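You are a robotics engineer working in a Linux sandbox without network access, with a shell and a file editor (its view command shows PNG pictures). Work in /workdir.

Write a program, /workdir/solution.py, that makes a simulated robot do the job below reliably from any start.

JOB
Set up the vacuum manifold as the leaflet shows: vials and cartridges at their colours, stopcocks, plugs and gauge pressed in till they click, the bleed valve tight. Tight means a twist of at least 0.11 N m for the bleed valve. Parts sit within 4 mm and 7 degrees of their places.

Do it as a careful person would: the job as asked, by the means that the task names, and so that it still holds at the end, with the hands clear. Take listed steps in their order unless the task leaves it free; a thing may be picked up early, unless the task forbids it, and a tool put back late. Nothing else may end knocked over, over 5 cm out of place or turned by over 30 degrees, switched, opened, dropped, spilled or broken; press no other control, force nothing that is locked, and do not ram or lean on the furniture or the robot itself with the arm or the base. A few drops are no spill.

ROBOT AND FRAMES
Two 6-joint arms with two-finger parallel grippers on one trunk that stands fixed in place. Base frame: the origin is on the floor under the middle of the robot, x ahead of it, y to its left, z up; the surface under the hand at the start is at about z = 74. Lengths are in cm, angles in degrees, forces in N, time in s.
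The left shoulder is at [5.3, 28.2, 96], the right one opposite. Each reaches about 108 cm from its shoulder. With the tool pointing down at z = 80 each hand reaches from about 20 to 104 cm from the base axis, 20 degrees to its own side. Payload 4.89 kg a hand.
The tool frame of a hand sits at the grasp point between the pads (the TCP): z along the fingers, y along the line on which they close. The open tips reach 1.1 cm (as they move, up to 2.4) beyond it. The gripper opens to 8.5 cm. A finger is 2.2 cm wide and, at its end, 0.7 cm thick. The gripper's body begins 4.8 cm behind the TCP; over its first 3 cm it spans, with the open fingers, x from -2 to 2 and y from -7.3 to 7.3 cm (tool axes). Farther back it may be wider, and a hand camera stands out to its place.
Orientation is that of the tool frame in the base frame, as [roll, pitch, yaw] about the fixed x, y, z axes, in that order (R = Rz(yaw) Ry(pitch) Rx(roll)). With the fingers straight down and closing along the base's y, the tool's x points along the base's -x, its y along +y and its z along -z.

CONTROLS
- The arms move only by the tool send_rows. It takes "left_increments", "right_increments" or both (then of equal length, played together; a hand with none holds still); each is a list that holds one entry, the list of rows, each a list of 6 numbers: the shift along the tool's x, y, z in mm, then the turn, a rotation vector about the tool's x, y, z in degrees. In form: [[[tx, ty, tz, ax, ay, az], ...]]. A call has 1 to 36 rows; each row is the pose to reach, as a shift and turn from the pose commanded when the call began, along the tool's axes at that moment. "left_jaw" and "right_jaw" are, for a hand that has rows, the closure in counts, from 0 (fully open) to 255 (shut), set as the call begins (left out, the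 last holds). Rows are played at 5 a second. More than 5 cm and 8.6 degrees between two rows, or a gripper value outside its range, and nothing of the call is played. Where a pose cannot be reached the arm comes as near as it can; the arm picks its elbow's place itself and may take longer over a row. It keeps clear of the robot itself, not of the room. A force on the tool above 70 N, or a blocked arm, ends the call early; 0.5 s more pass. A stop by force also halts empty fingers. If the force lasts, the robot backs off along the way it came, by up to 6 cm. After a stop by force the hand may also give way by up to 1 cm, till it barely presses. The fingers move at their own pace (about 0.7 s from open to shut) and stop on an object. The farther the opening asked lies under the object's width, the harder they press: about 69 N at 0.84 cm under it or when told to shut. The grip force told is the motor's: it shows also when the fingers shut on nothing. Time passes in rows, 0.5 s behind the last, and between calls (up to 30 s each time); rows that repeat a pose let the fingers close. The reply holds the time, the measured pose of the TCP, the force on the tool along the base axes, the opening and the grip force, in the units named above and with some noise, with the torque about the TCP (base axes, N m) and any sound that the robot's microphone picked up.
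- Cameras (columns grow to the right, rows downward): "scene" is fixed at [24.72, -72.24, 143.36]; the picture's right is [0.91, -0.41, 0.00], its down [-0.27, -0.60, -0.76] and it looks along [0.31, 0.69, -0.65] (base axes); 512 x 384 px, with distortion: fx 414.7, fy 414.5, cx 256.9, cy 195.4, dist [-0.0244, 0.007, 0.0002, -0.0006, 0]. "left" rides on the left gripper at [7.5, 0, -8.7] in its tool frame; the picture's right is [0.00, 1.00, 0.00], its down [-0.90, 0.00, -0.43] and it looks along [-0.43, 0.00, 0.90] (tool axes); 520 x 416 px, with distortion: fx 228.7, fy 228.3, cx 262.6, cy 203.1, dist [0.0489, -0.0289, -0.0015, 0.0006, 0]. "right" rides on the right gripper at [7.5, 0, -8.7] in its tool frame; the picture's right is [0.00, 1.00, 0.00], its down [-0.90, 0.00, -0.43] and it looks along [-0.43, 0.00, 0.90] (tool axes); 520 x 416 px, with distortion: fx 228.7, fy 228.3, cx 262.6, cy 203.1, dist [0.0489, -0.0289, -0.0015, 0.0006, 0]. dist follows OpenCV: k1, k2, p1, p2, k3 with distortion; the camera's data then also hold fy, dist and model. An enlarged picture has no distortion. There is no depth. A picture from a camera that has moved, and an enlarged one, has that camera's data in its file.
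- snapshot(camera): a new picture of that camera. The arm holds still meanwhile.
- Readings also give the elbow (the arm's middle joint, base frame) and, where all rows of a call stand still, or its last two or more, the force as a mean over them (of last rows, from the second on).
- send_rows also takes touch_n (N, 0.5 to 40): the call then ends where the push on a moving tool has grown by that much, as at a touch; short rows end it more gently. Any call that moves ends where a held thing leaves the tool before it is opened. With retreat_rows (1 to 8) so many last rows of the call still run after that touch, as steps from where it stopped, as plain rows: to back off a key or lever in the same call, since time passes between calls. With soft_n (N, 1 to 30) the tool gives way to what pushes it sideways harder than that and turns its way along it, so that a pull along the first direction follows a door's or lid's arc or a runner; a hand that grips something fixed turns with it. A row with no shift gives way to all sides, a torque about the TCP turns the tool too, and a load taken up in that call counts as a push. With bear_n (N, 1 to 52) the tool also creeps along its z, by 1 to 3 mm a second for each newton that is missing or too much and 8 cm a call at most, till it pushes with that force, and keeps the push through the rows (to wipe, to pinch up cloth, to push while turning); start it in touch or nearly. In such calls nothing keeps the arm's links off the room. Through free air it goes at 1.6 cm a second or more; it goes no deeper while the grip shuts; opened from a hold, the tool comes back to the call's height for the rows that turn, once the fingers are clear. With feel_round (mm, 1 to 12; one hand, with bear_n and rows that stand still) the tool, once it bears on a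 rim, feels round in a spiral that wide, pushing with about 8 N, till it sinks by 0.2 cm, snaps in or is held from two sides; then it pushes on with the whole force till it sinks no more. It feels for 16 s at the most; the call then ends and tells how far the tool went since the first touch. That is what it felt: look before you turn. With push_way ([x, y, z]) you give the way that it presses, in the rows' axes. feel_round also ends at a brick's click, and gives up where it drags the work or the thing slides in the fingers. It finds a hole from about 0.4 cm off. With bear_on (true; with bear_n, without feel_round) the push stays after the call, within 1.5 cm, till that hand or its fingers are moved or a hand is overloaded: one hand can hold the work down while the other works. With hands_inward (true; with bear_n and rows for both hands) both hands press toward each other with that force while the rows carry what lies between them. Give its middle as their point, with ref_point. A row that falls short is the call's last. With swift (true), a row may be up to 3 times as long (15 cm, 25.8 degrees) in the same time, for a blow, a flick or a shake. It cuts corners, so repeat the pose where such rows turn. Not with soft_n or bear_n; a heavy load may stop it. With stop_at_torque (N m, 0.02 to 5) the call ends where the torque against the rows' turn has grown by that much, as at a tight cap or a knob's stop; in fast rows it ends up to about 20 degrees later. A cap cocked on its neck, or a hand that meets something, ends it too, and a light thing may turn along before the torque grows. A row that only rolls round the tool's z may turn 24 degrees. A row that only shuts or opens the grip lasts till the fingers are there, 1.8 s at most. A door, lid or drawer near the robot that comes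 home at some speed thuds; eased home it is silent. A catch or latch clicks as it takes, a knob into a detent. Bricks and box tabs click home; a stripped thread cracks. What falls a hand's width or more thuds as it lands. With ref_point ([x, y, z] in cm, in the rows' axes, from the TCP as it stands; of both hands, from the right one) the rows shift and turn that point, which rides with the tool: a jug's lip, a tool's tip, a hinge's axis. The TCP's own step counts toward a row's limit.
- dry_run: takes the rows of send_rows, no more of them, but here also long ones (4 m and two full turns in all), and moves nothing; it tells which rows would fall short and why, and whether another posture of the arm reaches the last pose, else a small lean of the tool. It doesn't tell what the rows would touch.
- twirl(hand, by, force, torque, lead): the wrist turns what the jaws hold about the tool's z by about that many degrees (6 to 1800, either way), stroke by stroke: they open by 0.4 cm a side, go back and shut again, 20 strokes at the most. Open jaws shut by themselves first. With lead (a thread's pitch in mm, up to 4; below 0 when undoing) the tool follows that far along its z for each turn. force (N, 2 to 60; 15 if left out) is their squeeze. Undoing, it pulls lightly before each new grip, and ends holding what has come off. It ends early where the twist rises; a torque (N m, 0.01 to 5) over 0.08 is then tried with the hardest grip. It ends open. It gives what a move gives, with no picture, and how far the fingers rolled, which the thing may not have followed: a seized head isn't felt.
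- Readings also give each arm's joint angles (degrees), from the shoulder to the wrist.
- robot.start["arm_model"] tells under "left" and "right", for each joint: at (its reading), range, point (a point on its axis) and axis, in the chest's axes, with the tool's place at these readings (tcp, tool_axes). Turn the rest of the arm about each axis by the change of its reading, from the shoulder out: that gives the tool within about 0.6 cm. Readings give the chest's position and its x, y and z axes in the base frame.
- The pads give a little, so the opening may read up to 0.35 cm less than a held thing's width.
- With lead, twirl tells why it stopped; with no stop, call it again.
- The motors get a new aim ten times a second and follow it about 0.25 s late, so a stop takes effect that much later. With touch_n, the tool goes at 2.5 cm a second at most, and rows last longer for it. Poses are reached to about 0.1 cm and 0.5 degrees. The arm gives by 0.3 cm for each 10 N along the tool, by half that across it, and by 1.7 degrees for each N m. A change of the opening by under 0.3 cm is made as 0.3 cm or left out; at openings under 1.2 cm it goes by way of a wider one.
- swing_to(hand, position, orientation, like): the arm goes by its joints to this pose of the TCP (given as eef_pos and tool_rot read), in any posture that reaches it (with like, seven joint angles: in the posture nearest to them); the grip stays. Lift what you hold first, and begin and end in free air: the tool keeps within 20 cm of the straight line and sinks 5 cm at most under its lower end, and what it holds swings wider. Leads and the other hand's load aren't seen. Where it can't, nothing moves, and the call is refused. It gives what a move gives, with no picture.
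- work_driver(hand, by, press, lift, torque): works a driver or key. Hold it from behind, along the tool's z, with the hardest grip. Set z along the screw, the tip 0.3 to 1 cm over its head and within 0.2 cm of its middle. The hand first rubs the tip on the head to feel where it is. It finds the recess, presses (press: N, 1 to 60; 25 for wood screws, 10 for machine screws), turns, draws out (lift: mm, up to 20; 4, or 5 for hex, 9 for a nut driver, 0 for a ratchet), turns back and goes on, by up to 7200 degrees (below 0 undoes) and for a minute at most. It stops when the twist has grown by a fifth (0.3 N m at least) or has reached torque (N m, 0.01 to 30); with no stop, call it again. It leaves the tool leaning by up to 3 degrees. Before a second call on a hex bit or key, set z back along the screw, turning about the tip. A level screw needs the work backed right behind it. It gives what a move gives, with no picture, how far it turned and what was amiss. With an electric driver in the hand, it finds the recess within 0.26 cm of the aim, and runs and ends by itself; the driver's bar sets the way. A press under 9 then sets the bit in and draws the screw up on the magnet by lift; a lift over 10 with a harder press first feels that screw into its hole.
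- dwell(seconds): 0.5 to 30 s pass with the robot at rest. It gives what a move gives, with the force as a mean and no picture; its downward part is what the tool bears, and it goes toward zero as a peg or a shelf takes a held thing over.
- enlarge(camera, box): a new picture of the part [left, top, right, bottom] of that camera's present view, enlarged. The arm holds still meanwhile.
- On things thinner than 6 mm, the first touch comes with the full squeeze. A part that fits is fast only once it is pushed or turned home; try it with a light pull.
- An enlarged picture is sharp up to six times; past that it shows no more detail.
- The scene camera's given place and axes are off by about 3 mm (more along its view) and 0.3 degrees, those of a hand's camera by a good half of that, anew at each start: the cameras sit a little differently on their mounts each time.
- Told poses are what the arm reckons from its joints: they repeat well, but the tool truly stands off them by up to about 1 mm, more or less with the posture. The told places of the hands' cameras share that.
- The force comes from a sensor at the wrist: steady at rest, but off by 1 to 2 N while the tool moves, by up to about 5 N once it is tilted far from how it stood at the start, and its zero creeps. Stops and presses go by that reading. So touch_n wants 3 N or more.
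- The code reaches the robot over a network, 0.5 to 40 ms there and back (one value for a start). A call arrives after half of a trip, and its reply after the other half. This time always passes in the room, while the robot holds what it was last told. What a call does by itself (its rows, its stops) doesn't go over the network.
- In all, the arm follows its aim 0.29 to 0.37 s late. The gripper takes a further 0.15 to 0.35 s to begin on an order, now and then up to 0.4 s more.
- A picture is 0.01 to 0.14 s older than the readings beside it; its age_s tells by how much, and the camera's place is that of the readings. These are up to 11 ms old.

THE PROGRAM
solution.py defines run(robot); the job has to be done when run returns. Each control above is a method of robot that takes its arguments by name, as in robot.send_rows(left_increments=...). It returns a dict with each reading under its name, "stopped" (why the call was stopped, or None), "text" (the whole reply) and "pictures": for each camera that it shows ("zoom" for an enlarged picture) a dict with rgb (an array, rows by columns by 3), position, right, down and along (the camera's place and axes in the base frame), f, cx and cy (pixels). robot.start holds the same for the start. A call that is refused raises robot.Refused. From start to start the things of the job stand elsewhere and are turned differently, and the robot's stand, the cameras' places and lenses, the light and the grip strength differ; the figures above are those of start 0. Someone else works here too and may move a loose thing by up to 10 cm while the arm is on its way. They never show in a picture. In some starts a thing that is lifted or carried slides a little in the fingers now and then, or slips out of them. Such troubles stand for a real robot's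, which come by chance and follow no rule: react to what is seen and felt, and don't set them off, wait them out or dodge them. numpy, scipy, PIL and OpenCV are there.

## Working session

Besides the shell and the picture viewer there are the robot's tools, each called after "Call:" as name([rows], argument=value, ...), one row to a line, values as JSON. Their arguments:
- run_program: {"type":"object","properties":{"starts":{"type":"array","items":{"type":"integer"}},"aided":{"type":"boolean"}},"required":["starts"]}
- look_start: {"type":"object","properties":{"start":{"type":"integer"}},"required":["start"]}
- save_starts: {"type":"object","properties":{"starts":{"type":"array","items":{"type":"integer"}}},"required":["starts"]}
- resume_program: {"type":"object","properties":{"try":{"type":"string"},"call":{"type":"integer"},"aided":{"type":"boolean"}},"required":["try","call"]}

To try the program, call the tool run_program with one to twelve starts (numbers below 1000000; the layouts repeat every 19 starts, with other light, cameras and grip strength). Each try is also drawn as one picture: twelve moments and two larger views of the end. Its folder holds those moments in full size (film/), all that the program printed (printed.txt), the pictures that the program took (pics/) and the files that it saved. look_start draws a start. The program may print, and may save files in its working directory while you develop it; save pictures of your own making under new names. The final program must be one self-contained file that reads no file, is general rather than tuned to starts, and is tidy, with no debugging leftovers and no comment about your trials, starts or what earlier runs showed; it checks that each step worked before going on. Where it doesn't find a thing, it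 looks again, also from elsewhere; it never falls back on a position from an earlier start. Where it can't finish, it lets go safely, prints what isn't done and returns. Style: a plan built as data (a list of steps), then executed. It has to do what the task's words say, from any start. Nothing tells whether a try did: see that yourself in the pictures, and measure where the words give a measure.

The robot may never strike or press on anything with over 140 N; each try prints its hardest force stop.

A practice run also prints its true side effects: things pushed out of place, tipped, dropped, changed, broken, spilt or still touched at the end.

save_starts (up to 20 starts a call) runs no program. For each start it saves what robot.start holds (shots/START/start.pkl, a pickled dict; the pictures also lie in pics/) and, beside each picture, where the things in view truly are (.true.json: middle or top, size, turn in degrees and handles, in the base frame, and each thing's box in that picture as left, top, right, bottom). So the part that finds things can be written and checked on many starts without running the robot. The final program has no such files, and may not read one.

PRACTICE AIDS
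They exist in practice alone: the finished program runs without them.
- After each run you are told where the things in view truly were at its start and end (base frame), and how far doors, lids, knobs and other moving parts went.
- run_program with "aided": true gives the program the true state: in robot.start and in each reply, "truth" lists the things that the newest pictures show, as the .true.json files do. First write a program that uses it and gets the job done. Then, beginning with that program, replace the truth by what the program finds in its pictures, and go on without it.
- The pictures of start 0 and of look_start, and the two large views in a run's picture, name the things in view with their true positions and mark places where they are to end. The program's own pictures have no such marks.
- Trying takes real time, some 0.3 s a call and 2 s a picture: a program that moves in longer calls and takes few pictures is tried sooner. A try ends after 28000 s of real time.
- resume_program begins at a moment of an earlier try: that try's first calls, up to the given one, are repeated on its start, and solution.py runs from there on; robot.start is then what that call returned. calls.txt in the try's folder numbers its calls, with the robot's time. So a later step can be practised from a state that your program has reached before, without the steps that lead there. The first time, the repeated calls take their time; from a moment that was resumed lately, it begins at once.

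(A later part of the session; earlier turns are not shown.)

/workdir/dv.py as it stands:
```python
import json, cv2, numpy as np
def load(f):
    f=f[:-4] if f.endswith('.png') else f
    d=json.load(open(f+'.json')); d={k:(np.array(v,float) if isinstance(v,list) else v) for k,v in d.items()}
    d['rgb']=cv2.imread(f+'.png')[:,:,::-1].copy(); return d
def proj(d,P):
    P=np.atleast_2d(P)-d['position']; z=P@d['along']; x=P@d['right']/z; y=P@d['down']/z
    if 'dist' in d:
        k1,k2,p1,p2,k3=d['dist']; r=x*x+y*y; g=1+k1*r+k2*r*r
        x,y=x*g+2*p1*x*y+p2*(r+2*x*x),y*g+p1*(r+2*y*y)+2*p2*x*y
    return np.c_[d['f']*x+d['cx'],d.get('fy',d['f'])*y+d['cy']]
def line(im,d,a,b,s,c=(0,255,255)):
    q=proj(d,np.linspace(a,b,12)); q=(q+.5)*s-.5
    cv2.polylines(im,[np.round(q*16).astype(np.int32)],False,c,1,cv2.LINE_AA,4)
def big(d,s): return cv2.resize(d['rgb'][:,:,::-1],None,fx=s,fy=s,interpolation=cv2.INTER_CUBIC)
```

```bash
cd /workdir && cat src/e_bench.py src/f_grasp.py src/g_moves.py
```

```text
# --------------------------------------------------- what is on the table

RACKS = ("vial rack", "cartridge rack", "stopcock rack", "plug rack", "gauge rack")
LARGE = ("lid", "carrier")
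PARTS = {"valve": 1, "stopcock": 4, "plug": 2, **{f"{c} {kind}": 1 for kind in ("vial", "cartridge") for c in COLOURS},
         "gauge": 1, "lid": 1, "carrier": 1}


def slack_of(thing):
    if thing.shape.reach > 5:
        return (1.0, 1.0, 0.15, 0.5, 0.5, 20)
    return UPRIGHT if abs(thing.axis[2]) > 0.999 else FREE


def read_strip(tank, views):
    """Where each colour is on the strip, as a place along the tank."""
    points = tank.pose([[-4.6, y, PLATE_TOP] for y in SLOTS])
    votes = {colour: np.zeros(4) for colour in COLOURS}
    for view, colour in itertools.product(views, COLOURS):
        at = view.project(points)
        votes[colour] += sample(view.map(colour), at) * view.shows(at) * ~tank.hides(points, view.eye, -0.04)
    order = max(itertools.permutations(COLOURS), key=lambda order: sum(votes[c][k] for k, c in enumerate(order)))
    return dict(zip(order, SLOTS))


class Bench:
    """The arms, and where things are: the fixed and the placed ones, and the parts that are still loose."""

    def __init__(self, robot):
        self.robot = robot
        self.arms = {side: Arm(robot, side) for side in ("right", "left")}
        self.fixed, self.loose, self.wanted = [], [], dict(PARTS)
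        self.last_seen, self.strip, self.area, self.taken_from = {}, None, None, None

    def things(self, *but):
        return [thing for thing in self.fixed + self.loose if thing not in but]

    def named(self, name):
        return [thing for thing in self.fixed if thing.name == name]

    def missing(self):
        counts = {name: count - sum(t.name == name for t in self.loose) for name, count in self.wanted.items()}
        return {name: count for name, count in counts.items() if count > 0}

    def settle(self, part, label):
        """Notes that a part is at its place for good."""
        if part.name in LARGE and part.pose.R[:, 0] @ self.named("tank")[0].pose.R[:, 0] < 0:
            part.pose = part.pose @ Pose(turn(Z, 180))
        self.wanted[part.name] -= 1
        part.name = label
        self.loose.remove(part)
        self.fixed.append(part)

    def arms_for(self, point):
        """The arms, the handier one for this place first."""
        return sorted(self.arms.values(), key=lambda arm: -arm.sign * (point[1] + 10 * arm.sign * (not arm.parked)))

    def park(self, arm):
        if not arm.parked:
            arm.travel(arm.parking, self.things(), pace=4.8)

    def use(self, arm):
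        """Gives an arm the table to itself."""
        for other in self.arms.values():
            if other is not arm:
                self.park(other)
        return arm

    def sweep(self, arm, height, offset=0):
        """Views from above of an arm's half of the table."""
        views = []
        for row, y in enumerate((48, 28, 8)):
            for x in (42, 56, 70, 83)[::-1 if row % 2 else 1]:
                pose = Pose(DOWN, (x + offset, (y + offset) * arm.sign, TABLE + height))
                if arm.chain.solve(pose) is not None and arm.room(pose, self.things(), arm.gap) > 2:
                    arm.travel(pose, self.things(), pace=4.8)
                    views.append(arm.look())
        return views

    def survey(self):
        """The first look at everything."""
        views = []
        for arm in self.arms.values():
            self.use(arm).travel(Pose(DOWN, (56, 40 * arm.sign, 104)), ())
            arm.calibrate()
            raw = self.sweep(arm, 30.5)
            grey = np.median(np.vstack([view.raw[::8, ::8].reshape(-1, 3) for view in raw]), axis=0)
            arm.balance = grey.mean() / grey
            views += [view.balanced(arm.balance) for view in raw]
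        for offset in (7, -6):
            self.fixed += find_large(["tank"], views)
            if self.fixed:
                break
            views = [view for arm in self.arms.values() for view in self.sweep(self.use(arm), 31, offset)]
        if not self.fixed:
            raise Trouble("the tank isn't seen")
        self.strip = read_strip(self.fixed[0], views)
        self.fixed += find_leaflet(self.fixed[0], views)
        self.search(views, LARGE)
        self.fixed += find_large(RACKS, views, self.things())
        self.search(views, PARTS)
        self.area = cv2.convexHull(np.float32([thing.pose.p[:2] for thing in self.things()]))

    def search(self, views, names):
        """Looks in the views for those of the named parts that are missing."""
        wanted = {name: count for name, count in self.missing().items() if name in names}
        if large := [name for name in LARGE if wanted.pop(name, 0)]:
            self.loose += find_large(large, views, self.things())
        if wanted:
            self.loose += find_small(wanted, views, self.things())

    def views_of(self, arm, point, half, count=3):
        """Close views of a place from several sides, enlarged to show so many cm round it."""
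        views, things = [], self.things()
        for x, y in ((-2, 9), (-11, 0), (-2, -9), (-12, 10), (-12, -10), (5, 0), (-19, 4), (-19, -6)):
            for height in (14, 20, 27):
                z = max(TABLE + height, point[2] + height - 4, point[2] + 1.5 * half - 7)
                pose = Pose(DOWN, (point[0] + x + 7.5, point[1] + y * arm.sign, z))
                if len(views) < count and arm.reach(pose, things) is not None and arm.room(pose, things, arm.gap) > 2.5:
                    arm.travel(pose, things)
                    views.append(arm.look_at(point, half))
                    break
        return views

    def refit(self, arm, things, views):
        """Fits those of the things anew that the views show well; gives the ones that aren't there any more."""
        gone = []
        for thing in things:
            showing = [view for view in views if view.shows(view.project(thing.middle), 25) or thing.shape.reach > 5]
            if len(showing) >= 2:
                again = fit(thing, showing, self.things(thing), slack_of(thing))
                if again.match > 0.4:
                    thing.pose, thing.match, thing.looked_at_by = again.pose, again.match, arm
                elif again.seen > 3 * thing.shape.reach:
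                    gone.append(thing)
        return gone

    def measure(self, arm, base, point):
        """Measures with an arm's own camera where a base is, and the others of its kind."""
        views = self.views_of(arm, point, 11)
        self.refit(arm, [thing for thing in self.fixed if thing.kind == base.kind], views)

    def study(self, part):
        """Takes a close look at a loose part and at those around it."""
        arm = self.use(self.arms_for(part.middle)[0])
        views = self.views_of(arm, part.middle, max(10, part.shape.reach))
        near = [thing for thing in self.loose if thing is part or thing.shape.reach < 5 and thing.distance(part.middle[None])[0] < 9]
        part.looked_at_by = arm
        gone = self.refit(arm, near, views)
        for thing in gone:
            self.loose.remove(thing)
            self.last_seen[thing.name] = thing.middle
        self.search(views, [thing.name for thing in gone])

    def look_for(self, name):
        """Looks round where a part was last seen, then all over the table."""
        place = self.last_seen.pop(name, None)
        if place is not None:
            arm = self.use(self.arms_for(place)[0])
            self.search(self.views_of(arm, np.r_[place[:2], TABLE + 2], 19, 5), [name])
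        for height, offset in ((30, 6), (24, -5)):
            for arm in self.arms_for(self.fixed[0].middle if place is None else place):
                if not any(thing.name == name for thing in self.loose):
                    self.search(self.sweep(self.use(arm), height, offset), [name])

    def find(self, name):
        """The loose parts of a name, after a close look at each."""
        for _ in range(9):
            if not any(thing.name == name for thing in self.loose):
                self.look_for(name)
            parts = [thing for thing in self.loose if thing.name == name]
            unsure = [part for part in parts if not part.looked_at_by]
            if not unsure:
                break
            self.study(unsure[0])
        if unsure or not parts:
            raise Trouble(f"no {name} is found")
        return parts


# ------------------------------------------------------- choosing a grasp

ANY_TURN = range(0, 360, 15)
SLANTS = (0, *(sign * slant for slant in (30, 42, 54, 66, 78, 90, 110, 130, 150) for sign in (1, -1)), 180)

# width: where the pads grip; widest: what they must pass; depths: of a grip along the axis, from the top;
# levels: of a slanted grip, from the tip; squeeze: how far under the width the jaws are sent.
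Hold = namedtuple("Hold", "width widest depths levels squeeze")
HOLDS = {
    "valve": Hold(2.58, 2.58, (1.15,), (2.4,), 0.9),
    "gauge": Hold(4.18, 4.18, (1.7, 1.2), (3.4,), 0.9),
    "carrier": Hold(1.36, 1.36, (2.0,), (), 0.9),
    "lid": Hold(1.7, 1.7, (2.1,), (), 0.9),
    "vial": Hold(1.74, 1.78, (1.4, 1.0), (6.3,), 0.4),
    "plug": Hold(1.38, 1.38, (1.2,), (2.4, 2.7), 0.9),
    "stopcock": Hold(1.3, 1.3, (1.4, 0.55), (3.4, 3.9), 0.9),
    "cartridge": Hold(1.56, 2.02, (1.6,), (5.4, 4.4), 0.4),
}
Grasp = namedtuple("Grasp", "pose width widest opening squeeze cost")
# entry: how far above the goal the part meets the base that takes it; label: its name once it is there for good.
Goal = namedtuple("Goal", "pose entry base label cost", defaults=(0.0, None, None, 0.0))
Pick = namedtuple("Pick", "arm part grasp exit goal release cost")


def grasps(part, slants):
    """Ways to hold a part, as poses of the tool in the part's frame; a slant is the angle of the fingers to its axis."""
    hold, top = HOLDS[part.kind], part.shape.high[2]
    up = part.pose.R.T @ Z
    standing = abs(up[2]) > 0.97
    first = -heading(part.pose.R[:, 0]) * np.sign(up[2]) if standing else heading(up)
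    rolls = first + np.array(ANY_TURN if abs(up[2]) > 0.7 else (0, 180))
    for slant, roll in itertools.product(slants, rolls):
        R = turn(Z, roll) @ turn(Y, slant) @ DOWN
        tilt = angle(R[:, 2], -up)
        if tilt > 58:
            continue
        width, centre = hold.width if slant else hold.widest, np.zeros(3)
        if part.kind == "stopcock" and slant:
            lever = max(1.23 * abs(R[0, 1]) + 0.26 * abs(R[1, 1]), width / 2)
            width, centre = lever + width / 2, R[:, 1] * np.sign(R[0, 1]) * (lever - width / 2) / 2
        tip = tip_at(width)
        if slant == 0:
            anchors = [(top - depth, Z * tip, 0.1 * k) for k, depth in enumerate(hold.depths)]
        elif slant == 180:
            anchors = [(level + 0.7, Z * tip, 0) for level in hold.levels[:1]]
        else:
            outward = R.T @ turn(Z, roll) @ X * np.sign(slant)
            corner = Z * tip - X * 1.1 * np.clip(3 * outward[0], -1, 1)
            bites = [hold.width / 2 * share - 0.11 for share in ((1.2,) if standing else (1, 0.75))]
            anchors = [(level, corner + outward * min(bite, 1.2), 0.15 * k + 0.3 * j)
                       for k, level in enumerate(hold.levels) for j, bite in enumerate(bites)]
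        for level, anchor, cost in anchors:
            pose, widest = Pose(R, centre + Z * level - R @ anchor), max(width, hold.widest)
            cost += 0.004 * max(tilt, min(abs(slant), 180 - abs(slant))) + 0.2 * (slant < 0)
            if hand_shape(round(width, 1)).distance(pose.local(part.shape.hull)).min() > -0.1:
                yield from (Grasp(pose, width, widest, widest + spare, hold.squeeze, cost + 0.25 * (spare < 1)) for spare in (1.3, 0.7))


def pinches(part):
    """Ways to pinch a lying part across any of its widths, well enough to move it into the clear."""
    points = part.pose(part.shape.skin(0.12))
    level = part.middle[2]
    for yaw, tilt, lean in itertools.product(ANY_TURN, (0, 25, -25), (0, 15, -15)):
        R = turn(Z, heading(part.axis) + yaw) @ turn(Y, tilt) @ turn(X, lean) @ DOWN
        local = (points - part.middle) @ R
        for aside, lift in itertools.product(np.arange(-3, 3.1, 0.5), (0.12, 0.5)):
            sink = (level - TABLE - lift + aside * R[2, 0] - 1.1 * abs(R[2, 0])) / -R[2, 2] - 1.5 * abs(R[2, 1])
            between = local[(np.abs(local[:, 0] - aside) < 1.1) & (local[:, 2] < sink)]
            if len(between) < 20:
                continue
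            low, high = between[:, 1].min(), between[:, 1].max()
            a, b = between[between[:, 1] < low + 0.03], between[between[:, 1] > high - 0.03]
            skew = np.linalg.norm(np.maximum(0, np.maximum(a.min(0) - b.max(0), b.min(0) - a.max(0))[::2])) / (high - low)
            edge = min(min(1.1 - np.abs(side[:, 0] - aside).min(), sink - side[:, 2].min()) for side in (a, b))
            width, beside = high - low, np.ptp(local[np.abs(local[:, 0] - aside) < 1.35, 1])
            if skew < 0.4 and edge > 0.14 and beside < width + 0.2 < OPEN - 0.3:
                pose = Pose(R, part.middle + R @ (aside, (low + high) / 2, sink - tip_at(width)))
                for spare in (1.1, 0.5):
                    yield Grasp(part.pose.inverse() @ pose, width, width, min(width + spare, OPEN), 0.45,
                                0.5 + 2 * skew + 1.5 * max(0.5 - edge, 0) + 0.005 * (abs(tilt) + 2 * abs(lean)) + 0.4 * (spare < 1))


def backed(pose, distance):
    return pose.moved(-pose.R[:, 2] * distance)


def ease(arm, pose, gap, things, least=0.1):
    """The cost of the hand going to a pose along its fingers: high where it is tight, None where it can't."""
    points = hand_shape(round(gap, 1)).hull
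    heights = pose(points)[:, 2] - TABLE
    if heights.min() < 0.04 or heights[points[:, 2] < -2].min() < 0.6:
        return None
    room = 0.7
    for distance in (0, 1, 2.5, 4.5):
        room = min(room, arm.room(backed(pose, distance), things, gap, far=0.7))
        if room < least:
            return None
    joints = arm.reach(pose, things)
    if joints is None or arm.reach(backed(pose, 5).moved(4 * Z), things) is None:
        return None
    return 2 * (0.7 - room) + 0.002 * abs(joints[-1])


def way_out(arm, part, grasp, things):
    """The shifts by which a held part comes free, or None."""
    pose, hull = part.pose @ grasp.pose, part.pose(part.shape.hull)
    snug = clearance(hull, things, 0.15) - 0.06
    along = part.axis * [1, 1, 0]
    across = np.cross(Z, along)
    ways = [[]] + [[0.15 * Z + shift * length] for length in (1.2, 2.5, 4) for shift in (along, across, -across, -along)]
    for way in ways:
        corners = [np.zeros(3), *way, (way[-1] if way else 0) + Z * 4]
        shifts = np.vstack([np.linspace(a, b, 7)[1:] for a, b in zip(corners, corners[1:])])
        if all(clearance(hull + s, things, 0.2) > snug and arm.room(pose.moved(s), things, grasp.width, far=0.2) > 0.08 for s in shifts):
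            return corners[1:]
    return None


def feasible(arm, part, candidates, things, spread=9.0):
    """Those of the grasps that the arm can make where the part is, with their whole cost, the best first."""
    options, least = [], 9.0
    for grasp in sorted(candidates, key=lambda grasp: grasp.cost):
        if grasp.cost > least + spread:
            break
        pose = part.pose @ grasp.pose
        cost = ease(arm, pose, grasp.opening, things)
        if cost is not None:
            tried = sum(distance < 0.4 and degrees < 10 for distance, degrees in map(pose.apart, arm.tried))
            options.append(grasp._replace(cost=grasp.cost + cost + 0.6 * tried))
            least = min(least, options[-1].cost)
    return sorted(options, key=lambda grasp: grasp.cost)


def best_goal(arm, grasp, goals, things, known):
    """The cost, the goal and the opening to let go with, for the goal that suits a grasp best; or None."""
    ends = []
    for goal, spare in itertools.product(goals, (0.5, 0)):
        pose, release = goal.pose @ grasp.pose, grasp.widest + 0.45 + spare
        key = (*np.round(pose.p * 8), *np.round(pose.R.ravel() * 8), round(release, 1))
        if key not in known:
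            known[key] = ease(arm, pose, release, things)
        if known[key] is not None:
            lean = angle(pose.R[:, 2], -Z)
            ends.append((goal.cost + known[key] + 0.2 * (not spare) + 0.005 * max(lean - 45, 0), goal, release))
    return min(ends, key=lambda end: end[0], default=None)


def plan_pick(arm, part, options, goals, things):
    """The best way to take a part with one of the grasps and to put it at one of the goals; or None."""
    best, known = None, {}
    for grasp in options:
        if best and grasp.cost >= best.cost - 0.05:
            break
        end = best_goal(arm, grasp, goals, things, known)
        if end and (not best or grasp.cost + end[0] < best.cost):
            way = way_out(arm, part, grasp, things)
            best = Pick(arm, part, grasp, way, end[1], end[2], grasp.cost + end[0]) if way else best
    return best


# --------------------------------------------------------- choosing a move

EASY = 1.6


def seat_goals(bench, step):
    """The places of a step that are still free, with each turn that the part may have there."""
    base = bench.named(step.base)[0]
    return [Goal(base.pose @ Pose(turn(Z, yaw), seat), step.entry, base, label, cost)
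            for label, seat in step.seats.items() if not bench.named(label) for yaw, cost in step.turns.items()]


def rack_goals(bench, part):
    """The free holes of the part's own rack."""
    goals = []
    for rack in bench.named(rack_of(part.name)):
        for hole in rack.shape.holes:
            foot = rack.pose([*hole.at, rack_floor(part.name)])
            if not any(overlap(part.at(Pose(p=foot)), other) for other in bench.loose):
                goals += [Goal(Pose(turn(Z, yaw), foot), hole.z - rack_floor(part.name), rack) for yaw in ANY_TURN]
    return goals


def clear_spots(bench, arm, part):
    """Places on the table with room around them, the roomiest and nearest first."""
    things = bench.things(part)
    places = np.array([[x, y * arm.sign, TABLE + 1.5] for x in range(36, 84, 3) for y in range(-6, 52, 3)], float)
    places = places[[cv2.pointPolygonTest(bench.area, tuple(place[:2]), True) > 2 for place in places]]
    room = np.min([thing.distance(places) for thing in things], axis=0)
    worth = np.minimum(room, 9) - 0.04 * np.linalg.norm(places - part.middle, axis=1)
    spots = []
    for k in np.argsort(-worth):
        if room[k] > part.shape.reach + 1 and all(np.linalg.norm(places[k] - spot) > 8 for spot in spots):
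            spots.append(places[k])
    return spots[:3]


def lying_goals(part, spot, yaw):
    """The part on its side at a spot, its head toward yaw: as it is rolled now, and rolled otherwise."""
    level = part.axis * [1, 1, 0] if abs(part.axis[2]) < 0.999 else X
    R = turn(Z, yaw - heading(level)) @ swing(part.axis, level) @ part.pose.R
    goals = []
    for roll in ANY_TURN:
        pose = Pose(R @ turn(Z, roll), spot - R @ (Z * part.shape.middle))
        goals.append(Goal(pose.moved(Z * (TABLE - pose(part.shape.hull)[:, 2].min())), cost=0.004 * abs(wrap(roll))))
    return goals


def straight_move(bench, arm, part, step, things):
    """A way to bring the part to its place with one grasp, or None."""
    return plan_pick(arm, part, feasible(arm, part, grasps(part, step.slants), things), seat_goals(bench, step), things)


def move_to_rack(bench, arm, part, things):
    return plan_pick(arm, part, feasible(arm, part, grasps(part, SLANTS), things), rack_goals(bench, part), things)


def move_aside(bench, arm, part, suits):
    """A way to lay the part down in the clear, in a pose that suits what is to come; or None."""
    things = bench.things(part)
    options = feasible(arm, part, grasps(part, SLANTS), things)
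    if abs(part.axis[2]) < 0.7:
        options = sorted(options + feasible(arm, part, pinches(part), things, 0.0), key=lambda grasp: grasp.cost)
    if any(way_out(arm, part, grasp, things) for grasp in options):
        for spot, yaw in itertools.product(clear_spots(bench, arm, part), (135, 180, 90, -135, 45, -90, 0, -45)):
            goals = lying_goals(part, spot, yaw * arm.sign)
            if suits(part.at(goals[0].pose), things) and (pick := plan_pick(arm, part, options, goals, things)):
                return pick
    return None


def detour(bench, arm, part, step):
    """A way to stand the part in its rack, or to lay it down elsewhere, so that it can be grasped better; or None."""
    def seated(laid, things):
        onward = straight_move(bench, arm, laid, step, things)
        return onward and onward.cost < EASY

    def racked(laid, things):
        return move_to_rack(bench, arm, laid, things)

    if part.name in LARGE:
        return None
    return (step.slants != (0,) and move_aside(bench, arm, part, seated)
            or racked(part, bench.things(part)) or move_aside(bench, arm, part, racked))


def plan_move(bench, step, parts):
    """The next move toward a step: straight to its place, or by a detour, or of a part that is in the way."""
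    for rank in (0, 1):
        pairs = [(bench.arms_for(part.middle)[rank], part) for part in parts]
        picks = [pick for arm, part in pairs if (pick := straight_move(bench, arm, part, step, bench.things(part)))]
        best = min(picks, key=lambda pick: pick.cost, default=None)
        if best and best.cost < EASY:
            return best
        for arm, part in pairs:
            if pick := detour(bench, arm, part, step):
                picks.append(pick._replace(cost=pick.cost + 0.6))
                if pick.cost < EASY:
                    break
        if picks:
            return min(picks, key=lambda pick: pick.cost)
    for part in parts:
        for other in sorted(bench.loose, key=lambda thing: thing.distance(part.middle[None])[0])[1:3]:
            if other.name not in LARGE and np.linalg.norm(other.middle - part.middle) < 8:
                if pick := move_aside(bench, bench.arms_for(other.middle)[0], other, lambda laid, things: True):
                    return pick
    raise Trouble(f"there is no way to take the {step.part}")
```

```bash
cd /workdir && cat src/h_skills.py src/i_plan.py
```

```text
# ------------------------------------------------------------------ skills

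TIGHT, FIRM = 0.11, 52
PROBES = [np.zeros(3)] + [turn(Z, yaw) @ X * radius for radius, step in ((0.24, 60), (0.45, 40)) for yaw in range(0, 360, step)]


def in_hand(arm):
    return arm.held.at(arm.pose @ arm.held.pose)


def holding(arm, pose):
    """The pose of the tool that puts the held part at this pose."""
    return pose @ arm.held.pose.inverse()


def proud(arm, pose):
    """How far the held part stands above this pose."""
    return in_hand(arm).pose.p[2] - pose.p[2]


def check_hold(arm):
    """Measures how the held part sits in the fingers, where it may have slid or tipped."""
    held = in_hand(arm)
    view = arm.look_at(held.middle, min(held.shape.reach * 1.2, 9))
    view.blocks.pop()
    across = arm.pose.R[:, 1]
    frame = np.c_[unit(np.cross(across, held.axis)), across, held.axis]
    pivot = Z * held.pose.local(arm.pose(1.6 * Z))[2]

    def fitted(thing, loose):
        slack = (0.07 * loose, 0.04, 0.25 * loose, 0.4, 2.5 * loose, 4 * loose)
        return fit(thing, [view], (), slack, (0.3, 0.2, 0.12, 0.08, 0.05, 0.04), frame, pivot)

    found = fitted(held, 1)
    if found.match < 0.6:
        shifts = grid((0.4, 0.1), (0, 1), (1.4, 0.1)) @ frame.T
        tipped = [held.at(held.pose.turned(turn(across, tip), held.pose(pivot))) for tip in range(-24, 25, 4)]
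        scores = np.array([slide(thing, [view], shifts, gap=0.08) for thing in tipped])
        tip, shift = np.unravel_index(scores.argmax(), scores.shape)
        slid = fitted(held.at(tipped[tip].pose.moved(shifts[shift])), 2)
        if slid.match > found.match + 0.15:
            found = slid
    note("hold", arm, view, held, found)
    if found.match < 0.25:
        raise Trouble(f"the {held.name} isn't seen in the fingers")
    arm.held = found.at(arm.pose.inverse() @ found.pose)


def close_on(bench, arm, part, grasp):
    """Grips a part, after a last look that it is still there."""
    arm.travel(backed(part.pose @ grasp.pose, 5), bench.things(), gap=grasp.opening)
    view = arm.look_at(part.middle, min(part.shape.reach + 1.5, 9))
    ray = swing(Z, view.eye - part.middle)
    again = fit(part, [view], bench.things(part), (0.3, 0.3, 0.05, 0.5, 0.5, 1.5), (0.45, 0.3, 0.15, 0.1, 0.06), ray)
    note("last", arm, view, part, again)
    if again.match < 0.3:
        raise Trouble(f"the {part.name} is no longer where it was")
    part.pose = again.pose
    pose = part.pose @ grasp.pose
    arm.tried.append(pose)
    arm.move(backed(pose, 1.6), pace=1.5)
    arm.follow([pose], pace=0.3, touch_n=8)
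    if arm.pose.apart(pose)[0] > 0.4:
        raise Trouble(f"the fingers met something on their way to the {part.name}")
    arm.grip(max(grasp.width - grasp.squeeze, 0))
    state(arm, "grip")
    if arm.squeeze < 8 or not -0.55 < arm.gap - grasp.width < 0.5:
        raise Trouble(f"the fingers missed the {part.name}")


def take(bench, pick):
    arm, part = pick.arm, pick.part
    close_on(bench, arm, part, pick.grasp)
    bench.loose.remove(part)
    bench.taken_from = part.pose
    held = arm.pose.inverse() @ part.pose
    arm.held = part.at(held.moved(Y * (pick.grasp.pose.inverse().p - held.p)))
    arm.move(*[arm.pose.moved(shift) for shift in pick.exit], pace=1.0)


def withdraw(arm, opening):
    arm.grip(opening)
    arm.move(backed(arm.pose, 1.5), backed(arm.pose, 4), pace=1.0)


def let_go(arm, opening):
    """Opens the fingers and draws them back; gives the part as it was left."""
    part, arm.held = in_hand(arm), None
    withdraw(arm, opening)
    return part


def hover(bench, arm, goal):
    """Carries the held part over its goal; gives the pose that it is to have, as the camera sees both from there."""
    arm.travel(holding(arm, goal.pose.moved(Z * (goal.entry + 1.8))), bench.things())
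    check_hold(arm)
    pose, part = goal.pose, in_hand(arm)
    if goal.base and part.name not in LARGE:
        view = arm.look_at(pose(Z * goal.entry), 9)
        base = fit(goal.base, [view], bench.things(goal.base), (0.15, 0.15, 0.06, 0.1, 0.1, 0.4), (0.3, 0.2, 0.12, 0.08, 0.06))
        note("aim", arm, view, goal.base, base)
        if base.match > 0.4:
            pose = base.pose @ goal.base.pose.inverse() @ pose
    if not (goal.label and part.kind in ("stopcock", *LARGE)):
        pose = Pose(swing(part.axis, pose.R[:, 2]) @ part.pose.R, pose.p)
    arm.move(holding(arm, pose.moved(Z * (goal.entry + 1.4))), pace=1.0)
    return pose


def touch_down(arm, above, depth):
    """Goes to a pose in free air, and from there down by so much at the most, till something bears."""
    arm.move(arm.pose.moved(Z * max(above.p[2] - arm.pose.p[2], 0)), above, pace=1.0)
    arm.tare, arm.clicked = arm.force, False
    arm.follow([above.moved(-Z * depth)], pace=0.15 if depth < 5 else 0.3, touch_n=4)


def press(arm, most, depth):
    """Pushes straight down, giving way to the sides, till something clicks or bears so much, or the tool has sunk so deep."""
    lowest = arm.pose.p[2] - depth
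    for _ in range(40):
        if arm.clicked or arm.load[2] > most - 1 or arm.pose.p[2] < lowest:
            break
        arm.lean(min(max(arm.load[2], 0) + 9, most + 3))
        state(arm, "press")


def relax(arm):
    """Takes the push and the side forces off what is under the tool."""
    for _ in range(6):
        if np.linalg.norm(arm.load - Z) < 2:
            break
        arm.lean(1 + 0.15 * max(arm.load[2], 0))
    state(arm, "relax")


def enter(arm, pose, entry, push):
    """Lowers the held part into its hole; where it lands on the rim, tries again beside that spot."""
    for shift in PROBES:
        touch_down(arm, holding(arm, pose.moved(shift + Z * (entry + 0.6))), entry + 1.4)
        touched = proud(arm, pose)
        state(arm, "touch %.2f" % touched)
        press(arm, push, touched + 0.8)
        if arm.clicked or proud(arm, pose) < max(entry / 2, touched - 0.35):
            return
        relax(arm)
    raise Trouble(f"the {arm.held.name} doesn't find its hole")


def set_down(bench, arm, goal):
    """Sets the held part down at its goal."""
    pose = hover(bench, arm, goal)
    if goal.entry:
        enter(arm, pose, goal.entry, 6)
        relax(arm)
    else:
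        touch_down(arm, holding(arm, pose.moved(Z * 0.6)), 1.6)
    if proud(arm, pose) > np.clip(goal.entry / 2, 0.6, 1.0):
        raise Trouble(f"the {arm.held.name} doesn't go down to its place")
    return False


def press_in(bench, arm, goal):
    """Presses the held part into its port; tells whether it clicked."""
    pose = hover(bench, arm, goal)
    enter(arm, pose, goal.entry, 20)
    press(arm, FIRST[0], proud(arm, pose) + 0.7)
    relax(arm)
    if not arm.clicked:
        check_hold(arm)
        if proud(arm, pose) > goal.entry - 0.25:
            raise Trouble(f"the {arm.held.name} doesn't go into its port")
    return arm.clicked


def tamp(bench, arm, part):
    """Presses on a part that stands in its port with the shut fingertips; tells whether it clicked."""
    top, things = part.pose(Z * part.shape.high[2]), bench.things(part)
    poses = [Pose(turn(Z, yaw) @ DOWN, top + Z * tip_at(0)) for yaw in (0, 45, -45, 90, -90)]
    pose = max(poses, key=lambda pose: arm.room(pose.moved(-Z), things, 0, far=1.0))
    arm.travel(pose.moved(Z * 2.5), bench.things(), gap=0)
    touch_down(arm, pose.moved(Z * 0.7), 1.5)
    state(arm, "tamp")
    press(arm, FIRM + 4, 2.2)
    relax(arm)
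    arm.move(arm.pose.moved(Z * 3), pace=1.5)
    return arm.clicked


def grip_in_place(bench, arm, part, pose):
    """Grips a part from above where it stands, so that it can be turned to this pose; gives the opening to let go with."""
    things = bench.things(part)
    pick = plan_pick(arm, part, feasible(arm, part, grasps(part, (0,)), things), [Goal(pose)], things)
    if not pick:
        raise Trouble(f"there is no way to turn the {part.name}")
    close_on(bench, arm, part, pick.grasp)
    return pick.release


def turn_in_place(bench, arm, part, pose):
    """Turns a part in its port to the heading of this pose."""
    opening = grip_in_place(bench, arm, part, pose)
    way = wrap(heading(pose.R[:, 0]) - heading(part.pose.R[:, 0]))
    arm.follow([arm.pose.turned(turn(Z, way * share), part.pose.p) for share in np.linspace(0, 1, int(abs(way) / 4) + 3)], stop_at_torque=0.4)
    state(arm, "turn %.1f %s" % (way, arm.torque))
    withdraw(arm, opening)


def twist(arm, torque):
    """Turns what is between the fingers a little farther, with the hardest grip; tells whether it bears this torque."""
    if arm.joints[-1] > 120:
        arm.move(arm.pose @ Pose(turn(Z, -45)))
    arm.grip(0)
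    reply = arm.send([arm.pose @ Pose(turn(Z, roll)) for roll in range(1, 31)], stop_at_torque=torque)
    state(arm, "twist %s" % arm.torque)
    return bool(reply["stopped"])


def tighten(arm):
    """Turns the valve that is between the fingers in its thread; tells whether it got tight."""
    for _ in range(6):
        reply = arm.read(arm.robot.twirl(hand=arm.side, by=1800, force=25, torque=1.5 * TIGHT, lead=0.8))
        state(arm, "twirl")
        if reply["stopped"] and twist(arm, 1.2 * TIGHT):
            return True
    return False


def screw_in(bench, arm, goal):
    """Sets the held part on its thread and, if it is held from above, screws it in; tells whether it is tight."""
    pose = hover(bench, arm, goal)
    touch_down(arm, holding(arm, pose.moved(Z * (goal.entry + 0.6))), goal.entry + 1.4)
    state(arm, "touch %.2f" % proud(arm, pose))
    arm.send([arm.pose] * 5, bear_n=8, feel_round=3, push_way=(-Z @ arm.pose.R).tolist())
    relax(arm)
    if angle(arm.pose.R[:, 2], -Z) > 8:
        return False
    part, arm.held = arm.held, None
    tight = tighten(arm)
    arm.held = part
    return tight


# ---------------------------------------------------------------- the plan

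# seats: the places on the base, by the name that the part has there; entry: how deep it goes in;
# turns: those it may have about its axis; slants: of the fingers to its axis;
# skill: puts the held part at its place; finish: does what is still to do there, or tells that nothing is.
Step = namedtuple("Step", "part base seats entry turns slants skill finish")


def build_plan(strip):
    """The leaflet's steps, for the places that the colours have on the strip."""
    straight, slanted = (0,), [slant for slant in SLANTS if abs(slant) <= 90]
    any_way, lengthwise = dict.fromkeys(ANY_TURN, 0), {0: 0, 180: 0}
    handle_to_strip = {yaw: 0.15 * (yaw != 180) + 0.001 * abs(yaw - 180) for yaw in ANY_TURN}
    colours = sorted(COLOURS, key=strip.get)
    ends = {f"{side} plug": (0, y, LID_PORT - 1.1) for side, y in zip(("right", "left"), END_SLOTS)}
    ports = {f"{c} stopcock": (0, strip[c], LID_PORT - 2.03) for c in colours}
    return [
        Step("valve", "tank", {"valve": VALVE_PORT - Z * 0.9}, 0.9, any_way, slanted, screw_in, is_tight),
        Step("gauge", "tank", {"gauge": GAUGE_PORT - Z * 1.45}, 1.45, any_way, slanted, press_in, is_home),
        Step("carrier", "tank", {"carrier": Z * PLATE_TOP}, TANK_TOP - PLATE_TOP, lengthwise, straight, set_down, rests),
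        *[Step(f"{c} vial", "carrier", {f"{c} vial": (0, strip[c], 0.68)}, CARRIER_TOP - 0.68, any_way, straight, set_down, rests)
          for c in colours],
        Step("lid", "tank", {"lid": Z * (TANK_TOP - 0.72)}, 0.72, lengthwise, straight, set_down, rests),
        *[Step("plug", "lid", ends, 1.1, any_way, slanted, press_in, is_home) for _ in ends],
        *[Step("stopcock", "lid", ports, 2.03, handle_to_strip, slanted, press_in, is_home) for _ in ports],
        *[Step(f"{c} cartridge", "lid", {f"{c} cartridge": (0, strip[c], LID_PORT + 1.7)}, 0.97, any_way, slanted, set_down, rests)
          for c in colours],
    ]


def offsets(part, goal):
    """How far a part is from a goal: aside, above it, tilted, and turned."""
    off = part.pose.p - goal.pose.p
    return np.linalg.norm(off[:2]), off[2], angle(part.axis, Z), abs(wrap(heading(part.pose.R[:, 0]) - heading(goal.pose.R[:, 0])))


def seat_of(bench, step, part):
    """The goal that a part sits at, or in whose port it stands; or None."""
    for goal in sorted(seat_goals(bench, step), key=lambda goal: goal.cost):
        aside, above, tilt, _ = offsets(part, goal)
        if aside < 0.4 and (above < 0.4 and tilt < 6 if step.finish is rests else above < step.entry - 0.1 and tilt < 15):
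            return goal
    return None


def rests(bench, part, goal):
    return True


def is_tight(bench, part, goal):
    if part.fast:
        return True
    arm = bench.use(part.looked_at_by)
    opening = grip_in_place(bench, arm, part, part.pose)
    part.fast = tighten(arm)
    withdraw(arm, opening)
    confirm(bench, arm, part, goal)
    return False


def is_home(bench, part, goal):
    arm = bench.use(part.looked_at_by)
    if part.kind == "stopcock" and offsets(part, goal)[3] > YAW(part):
        turn_in_place(bench, arm, part, Pose(goal.pose.R, part.pose.p))
    elif not part.fast:
        part.fast = tamp(bench, arm, part) or offsets(part, goal)[1] < 0.2
    else:
        return True
    confirm(bench, arm, part, goal)
    return False


def confirm(bench, arm, part, goal):
    """Measures how a part that was let go sits at its goal, and where the base has got to."""
    views = bench.views_of(arm, part.middle, max(part.shape.reach, 7), 2)
    seated = Pose(swing(part.axis, Z) @ part.pose.R, goal.pose.p)
    seen = max((fit(part.at(pose), views, bench.things(part), (0.3, 0.3, 0.3, 2, 2, 10)) for pose in
                (part.pose, seated, seated.moved(Z * 0.5))), key=lambda thing: thing.score)
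    note("confirm", arm, views[0], part.at(goal.pose), seen)
    part.pose, part.looked_at_by = seen.pose, arm if seen.match > 0.3 else None
    if goal.base.name == "lid":
        bench.refit(arm, [goal.base], views)
    print("     off", seen.pose.p - goal.pose.p, "tilt %.1f yaw %.1f" % offsets(seen, goal)[2:])


def attempt(bench, step):
    """Makes one move toward a step, or tells that the step is done."""
    parts = bench.find(step.part)
    for part in parts:
        if goal := seat_of(bench, step, part):
            done = step.finish(bench, part, goal)
            if done:
                bench.settle(part, goal.label)
            return done
    pick = plan_move(bench, step, parts)
    arm, goal = bench.use(pick.arm), pick.goal
    if goal.base and goal.base.looked_at_by is not arm:
        before = goal.base.pose
        bench.measure(arm, goal.base, goal.pose.p)
        goal = goal._replace(pose=goal.base.pose @ before.inverse() @ goal.pose)
    describe(pick)
    take(bench, pick)
    fast = (step.skill if goal.label else set_down)(bench, arm, goal)
    part = let_go(arm, pick.release)
    part.fast = fast
    bench.loose.append(part)
    if goal.label:
        confirm(bench, arm, part, goal)
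    return False


def recover(bench):
    """Frees the hands after trouble: what is still held is put back on the table."""
    for arm in bench.arms.values():
        if arm.held:
            try:
                put_back(bench, arm)
            except (Trouble, bench.robot.Refused) as trouble:
                print(f"  {trouble}")
        elif arm.pose.p[2] < TABLE + 24:
            arm.grip(min(arm.gap + 1, OPEN))
            arm.follow([backed(arm.pose, 3), backed(arm.pose, 3).moved(3 * Z)], pace=1.0)
    for thing in bench.things():
        thing.looked_at_by = None


def put_back(bench, arm):
    arm.move(arm.pose.moved(Z * 3), pace=1.0)
    grasp = Grasp(arm.held.pose.inverse(), arm.gap, arm.gap + 0.4, None, None, 0)
    goals = [Goal(bench.taken_from, 3.0)]
    end = best_goal(arm, grasp, goals, bench.things(), {})
    goal, release = end[1:] if end else (goals[0], arm.gap + 1)
    pose = hover(bench, arm, goal)
    touch_down(arm, holding(arm, pose.moved(Z * 3.6)), 4.6)
    bench.loose.append(let_go(arm, release))


def carry_out(bench, step):
    troubles = 0
    for _ in range(16):
        try:
            if attempt(bench, step):
                return True
        except (Trouble, bench.robot.Refused) as trouble:
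            print(f"  {trouble}")
            recover(bench)
            troubles += 1
            if troubles == 6:
                break
    return False


def run(robot):
    bench = Bench(robot)
    bench.survey()
    plan = build_plan(bench.strip)
    for number, step in enumerate(plan):
        print(f"Step {number + 1}: {step.part}")
        if not carry_out(bench, step):
            print("Not done:", ", ".join(step.part for step in plan[number:]))
            break
    for arm in bench.arms.values():
        bench.park(arm)
```

```bash
cd /workdir && cat dev.py t_plan.py tr.py; ls runs; ls runs/012_start11 | head -20; ls runs/012_start11/pics | tail -5; sed -n 1,60p runs/012_start11/printed.txt | cut -c1-170
```

```text
import glob, json, sys, time, os
_src=''.join(open(f).read() for f in sorted(glob.glob('/workdir/src/[a-z]_*.py')))
exec(compile(_src,'/workdir/v/all.py','exec')); open('/workdir/v/all.py','w').write(_src)
from dv import load
np.set_printoptions(precision=2,suppress=True,linewidth=200)
def told(d): return Pose(np.c_[d['right'],d['down'],d['along']],d['position'])
def ortho_R(P):
    u,_,v=np.linalg.svd(P.R); return Pose(u@v,P.p)
def overlay(view,things,s=2,others=False,gamma=1.0):
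    im=cv2.resize(view.raw[:,:,::-1],None,fx=s,fy=s,interpolation=cv2.INTER_CUBIC); im=(255*(im/255.)**gamma).astype(np.uint8)
    for t in things:
        _,at,n,pa,_=view.outline(t,[o for o in things if o is not t] if others else ())
        for a in at: cv2.circle(im,tuple(np.round(((a+.5)*s-.5)*16).astype(int)),10,(255,0,255),-1,cv2.LINE_AA,4)
    return im
def crop(view,things,centre,half,size=300,gamma=1.0):
    c=view.project(centre); h=half*view.scale(centre); s=size/(2*h)
    M=np.array([[s,0,size/2-s*c[0]],[0,s,size/2-s*c[1]]])
    im=cv2.warpAffine(view.raw[:,:,::-1],M,(size,size),flags=cv2.INTER_CUBIC); im=(255*(im/255.)**gamma).astype(np.uint8)
    for t in things:
        _,at,n,pa,_=view.outline(t,[o for o in things if o is not t])
        for a in at: cv2.circle(im,tuple(np.round((M@np.r_[a,1])*16).astype(int)),12,(255,0,255),-1,cv2.LINE_AA,4)
    return im
def sheet(ims,cols,out='/workdir/v/a.png'):
    h=max(i.shape[0] for i in ims); w=max(i.shape[1] for i in ims); M=np.zeros((-(-len(ims)//cols)*h,cols*w,3),np.uint8)
    for k,i in enumerate(ims): M[(k//cols)*h:(k//cols)*h+i.shape[0],(k%cols)*w:(k%cols)*w+i.shape[1]]=i
    cv2.imwrite(out,M)
def truth(s):
    T={}
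    for c in ['scene','right','left']:
        for t in json.load(open(f'/workdir/shots/{s}/pics/000_{c}.true.json'))['things']: T[(t['name'],tuple(t['centre']))]=t
    return list(T.values())
from dev import *
import pickle
class R: start=pickle.load(open('shots/0/start.pkl','rb'))
def desc(p):
    t=p.part.pose@p.grasp.pose; g=p.goal.pose@p.grasp.pose
    return '%s %s(%.0f)%s c%.1f sl%.0f %.0f>%.0f ex%d'%(p.arm.side[0],p.part.name,angle(p.part.axis,Z),'' if p.goal.label else ' REST(%.0f)'%angle(p.goal.pose.R[:,2],Z),p.cost,angle(p.grasp.pose.R[:,2],-Z),angle(t.R[:,2],-Z),angle(g.R[:,2],-Z),len(p.exit))
for s in map(int,sys.argv[1:]):
    A=[Thing(n,Pose(r,p)) for n,r,p in pickle.load(open(f'v/all{s}.pkl','rb'))]
    b=Bench(R); b.loose=[t for t in A if t.name in PARTS]; b.fixed=[t for t in A if t.name not in PARTS]
    for t in A:   # rest on table
        low=t.pose(t.shape.hull)[:,2].min()
        if low<74.2 and t.name!='leaflet': t.pose=t.pose.moved(Z*(74-low))
    b.area=cv2.convexHull(np.float32([t.pose.p[:2] for t in A])); out=[]; t0=time.time()
    for step in build_plan(dict(zip(COLOURS[::-1],SLOTS))):
        for k in range(4):
            parts=[t for t in b.loose if t.name==step.part]; t1=time.time()
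            if not parts: out.append(step.part+' missing'); break
            try: p=plan_move(b,step,parts)
            except Trouble as e: out.append('!!!'+str(e)); break
            if not p.goal.label or p.cost>1.3 or s==0 or time.time()-t1>8 or p.arm.sign*p.part.middle[1]<-10: out.append(desc(p)+' %.0fs'%(time.time()-t1))
            p.part.pose=p.goal.pose
            if p.goal.label:
                if p.part.name in LARGE: p.part.pose=Pose(b.fixed[0].pose.R,p.goal.pose.p)
                b.settle(p.part,p.goal.label); break
        if not b.named(step.base): break
        if out and (out[-1].startswith('!!!') or out[-1].endswith('missing')):
            l=[l for l in step.seats if not b.named(l)][0]; b.fixed.append(Thing(l,b.named(step.base)[0].pose@Pose(turn(Z,180),step.seats[l]),SHAPES[step.part])); b.loose=[t for t in b.loose if t not in parts[:1]]; out[-1]+='.'; out.append('')
    print(s,'%.0fs'%(time.time()-t0),' | '.join(out),flush=True)
import json,pickle,sys
for s in map(int,sys.argv[1:]):
    T={}
    for c in ['scene','right','left']:
        for t in json.load(open(f'shots/{s}/pics/000_{c}.true.json'))['things']:
            T[(t['name'],tuple(t.get('centre',t.get('top',[]))))]=t
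    d=pickle.load(open(f'shots/{s}/start.pkl','rb'))
    print('== start',s,d['left_eef_pos'],d['right_eef_pos'],d['chest position'])
    for k in sorted(T):
        t=T[k]
        print(' ',t['name'][:22],t['centre'],t['yaw'],t['tilt'],t['foot_top_z'],{a:b for a,b in t.items() if a not in('name','centre','yaw','tilt','foot_top_z','box','size')} or '')
002_start3
003_start0
004_start0
005_start0
006_start0
006_start1
006_start2
006_start3
006_start4
006_start5
006_start6
006_start7
006_start8
006_start9
007_start10
007_start11
007_start12
007_start13
007_start14
007_start15
007_start16
007_start17
007_start18
008_start0
009_start0
010_start0
011_start0
011_start11
011_start3
011_start8
012_start0
012_start11
012_start12
012_start8
calls.txt
film
film.png
n001.png
n002.png
n003.png
n004.png
n005.png
n006.png
n007.png
n008.png
n009.png
n010.png
n011.png
n012.png
n013.png
n014.png
n015.png
n016.png
n017.png
512_zoom.png
521_zoom.json
521_zoom.png
524_zoom.json
524_zoom.png
/workdir/runs/012_start11 {'blue': -6.4, 'green': -3.2, 'yellow': 3.2, 'red': 6.4}
Step 1: lid
  > left lid [52.86 -1.76 76.18] tilt 0 -> lid c0.0 slant 0 handtilt 0>0 ex1
 [1] last lid m0.87 tip shift [ 0.04 -0.05  0.01] turn [0.  0.1 0. ] err [ 0.   -0.09 -0.03] tilt 0/0
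    grip tcp [52.85 -1.82 78.7 ] L [-0.2  0.1  0.7] gap 1.75/59
 [2] hold lid m0.74 tip shift [-0.03 -0.04 -0.03] turn [-0.1 -0.1 -0. ] err [-0.01 -0.08  0.06] tilt 0/0
   t131 l [65.38 -2.51 87.97] F [ 0.2 -0.6 -2. ] gap 1.75/60N | stopped in row 12 (left hand): TOUCH
    touch 0.01 tip [65.33 -2.53 83.32] L [ 0.3 -0.7  0.2] gap 1.75/60
    press tip [65.34 -2.56 83.32] L [-0.1 -0.4  5.9] gap 1.75/60
    relax tip [65.33 -2.55 83.31] L [ 1.2 -0.5  1.7] gap 1.75/60
 [3] confirm lid m0.86 tip shift [-0.    0.03 -0.02] turn [ 0.   0.2 -0.1] err [ 0.08 -0.03  0.08] tilt 0/0
     off [0.   0.03 0.02] tilt 0.0 yaw 0.1
Step 2: stopcock
  > right stopcock [ 61.54 -29.38  77.3 ] tilt 0 -> blue stopcock c0.0 slant 0 handtilt 0>0 ex1
 [4] last stopcock m0.82 tip shift [-0.02  0.02 -0.  ] turn [-0.1 -0.   0.1] err [0.06 0.03 0.1 ] tilt 0/0 yaw -180/-90.0
    grip tcp [ 61.81 -29.37  80.73] L [-0.3 -0.3  0.7] gap 1.27/50
 [5] hold stopcock m0.57 tip shift [-0.01  0.01  0.01] turn [-0.  -0.1  0.7] err [0.11 0.02 0.  ] tilt 0/0 yaw 179/-90.0
 [6] aim lid m0.80 tip shift [-0.05 -0.01  0.01] turn [-0.  0.  0.] err [0.09 0.03 0.09] tilt 0/0
   t217 r [65.34 -8.9  91.18] F [ 0.3  0.7 -0.7] gap 1.27/50N | stopped in row 9 (right hand): TOUCH
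    touch 1.79 tip [65.38 -8.91 85.39] L [0.3 0.7 0.5] gap 1.27/50
    press tip [65.37 -8.9  85.19] L [0.1 0.1 0.9] gap 1.27/49
    press tip [65.39 -8.89 85.01] L [-0.6 -1.   3.6] gap 1.27/50
    press tip [65.39 -8.92 84.88] L [-0.8 -0.1  6.3] gap 1.27/50
    press tip [65.39 -8.92 84.59] L [-1.1  0.2  5.5] gap 1.27/50
    press tip [65.38 -8.92 84.33] L [-1.6 -0.1  5.9] gap 1.27/50
    press tip [65.4  -8.9  84.23] L [-2.5  0.   9. ] gap 1.27/50
    press tip [65.39 -8.91 84.16] L [-1.7  0.  13.1] gap 1.27/50
    press tip [65.39 -8.91 84.05] L [-0.8 -0.8 17.1] gap 1.27/50
    press tip [65.38 -8.92 83.79] L [-1.   0.1 15.5] gap 1.27/50
   t229 r [65.3  -8.91 89.41] F [ 0.5 -0.8 14.5] gap 1.27/50N | heard: snap
    press tip [65.38 -8.91 83.62] L [ 0.5 -0.8 15.7] gap 1.27/50
    relax tip [65.3  -8.93 83.62] L [ 0.  -0.3  1.4] gap 1.27/50
 [7] confirm stopcock m0.56 tip shift [ 0.04 -0.04 -0.1 ] turn [-0.1 -0.2 -1.2] err [ 0.09 -0.01  0.16] tilt 0/0 yaw -179/-89.0
     off [-0.04 -0.04  0.1 ] tilt 0.2 yaw 1.2
 [8] last stopcock m0.49 tip shift [0.05 0.04 0.02] turn [ 0.1 -0.  -0.2] err [0.03 0.03 0.14] tilt 0/0 yaw -179/-89.0
    grip tcp [65.21 -8.82 89.5 ] L [-0.3  0.3  0.8] gap 1.27/49
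    turn -1.7 [0.04 0.06 0.02] tcp [65.23 -8.83 89.52] L [0.5 0.  0.2] gap 1.27/50
 [9] confirm stopcock m0.62 tip shift [-0.03  0.07 -0.07] turn [-0.  -0.5  0.3] err [ 0.11 -0.    0.09] tilt 1/1 yaw 179/-91.0
     off [0.03 0.07 0.06] tilt 0.8 yaw 0.3
Step 3: stopcock
  > right stopcock [ 61.53 -33.78  77.29] tilt 0 -> red stopcock c0.1 slant 0 handtilt 0>0 ex1
 [10] last stopcock m0.80 tip shift [-0.01  0.01 -0.  ] turn [-0. -0.  0.] err [0.03 0.03 0.09] tilt 0/0 yaw 180/-90.0
    grip tcp [ 61.86 -33.75  80.71] L [0.3 0.5 1.1] gap 1.27/50
 [11] hold stopcock m0.59 tip shift [0.01 0.01 0.01] turn [-0.   0.1  0.1] err [0.05 0.01 0.05] tilt 0/1 yaw 180/-90.0
 [12] aim lid m0.81 tip shift [ 0.09 -0.03 -0.03] turn [-0.  0.  0.] err [-0.01  0.08  0.06] tilt 0/0
   t305 r [65.35  4.01 91.15] F [-0.2 -0.1  0.1] gap 1.27/50N | stopped in row 8 (right hand): TOUCH
    touch 1.82 tip [65.37  3.98 85.38] L [-0.2 -0.4  1.1] gap 1.27/50
    press tip [65.37  4.   85.18] L [ 0.6 -0.2  0.9] gap 1.27/49
    press tip [65.37  4.   84.96] L [ 0.  -0.2  3.1] gap 1.27/50
    press tip [65.39  3.99 84.83] L [-0.4 -0.4  5.5] gap 1.27/50
    press tip [65.37  3.99 84.49] L [ 0.4 -0.3  4.5] gap 1.27/50
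    press tip [65.37  3.98 84.28] L [0.5 0.4 4.7] gap 1.27/50
    press tip [65.39  3.98 84.18] L [ 0.1 -0.6  8.8] gap 1.27/49
    press tip [65.37  3.99 84.09] L [-0.3 -1.2 12.3] gap 1.27/50
    press tip [65.38  3.99 84.01] L [ 0.8  0.1 15.4] gap 1.27/50
   t316 r [65.36  3.97 89.44] F [-1.6  1.9 12.1] gap 1.27/50N | heard: snap
    press tip [65.36  3.96 83.67] L [-1.6  1.6 13.1] gap 1.27/50
    relax tip [65.31  3.92 83.67] L [-0.4 -0.1  1. ] gap 1.27/49
 [13] confirm stopcock m0.59 tip shift [ 0.14 -0.13 -0.15] turn [-0.6  0.1 -0.6] err [0.09 0.05 0.03] tilt 0/0 yaw -180/-90.0
     off [-0.14 -0.13  0.15] tilt 0.4 yaw 0.6
```

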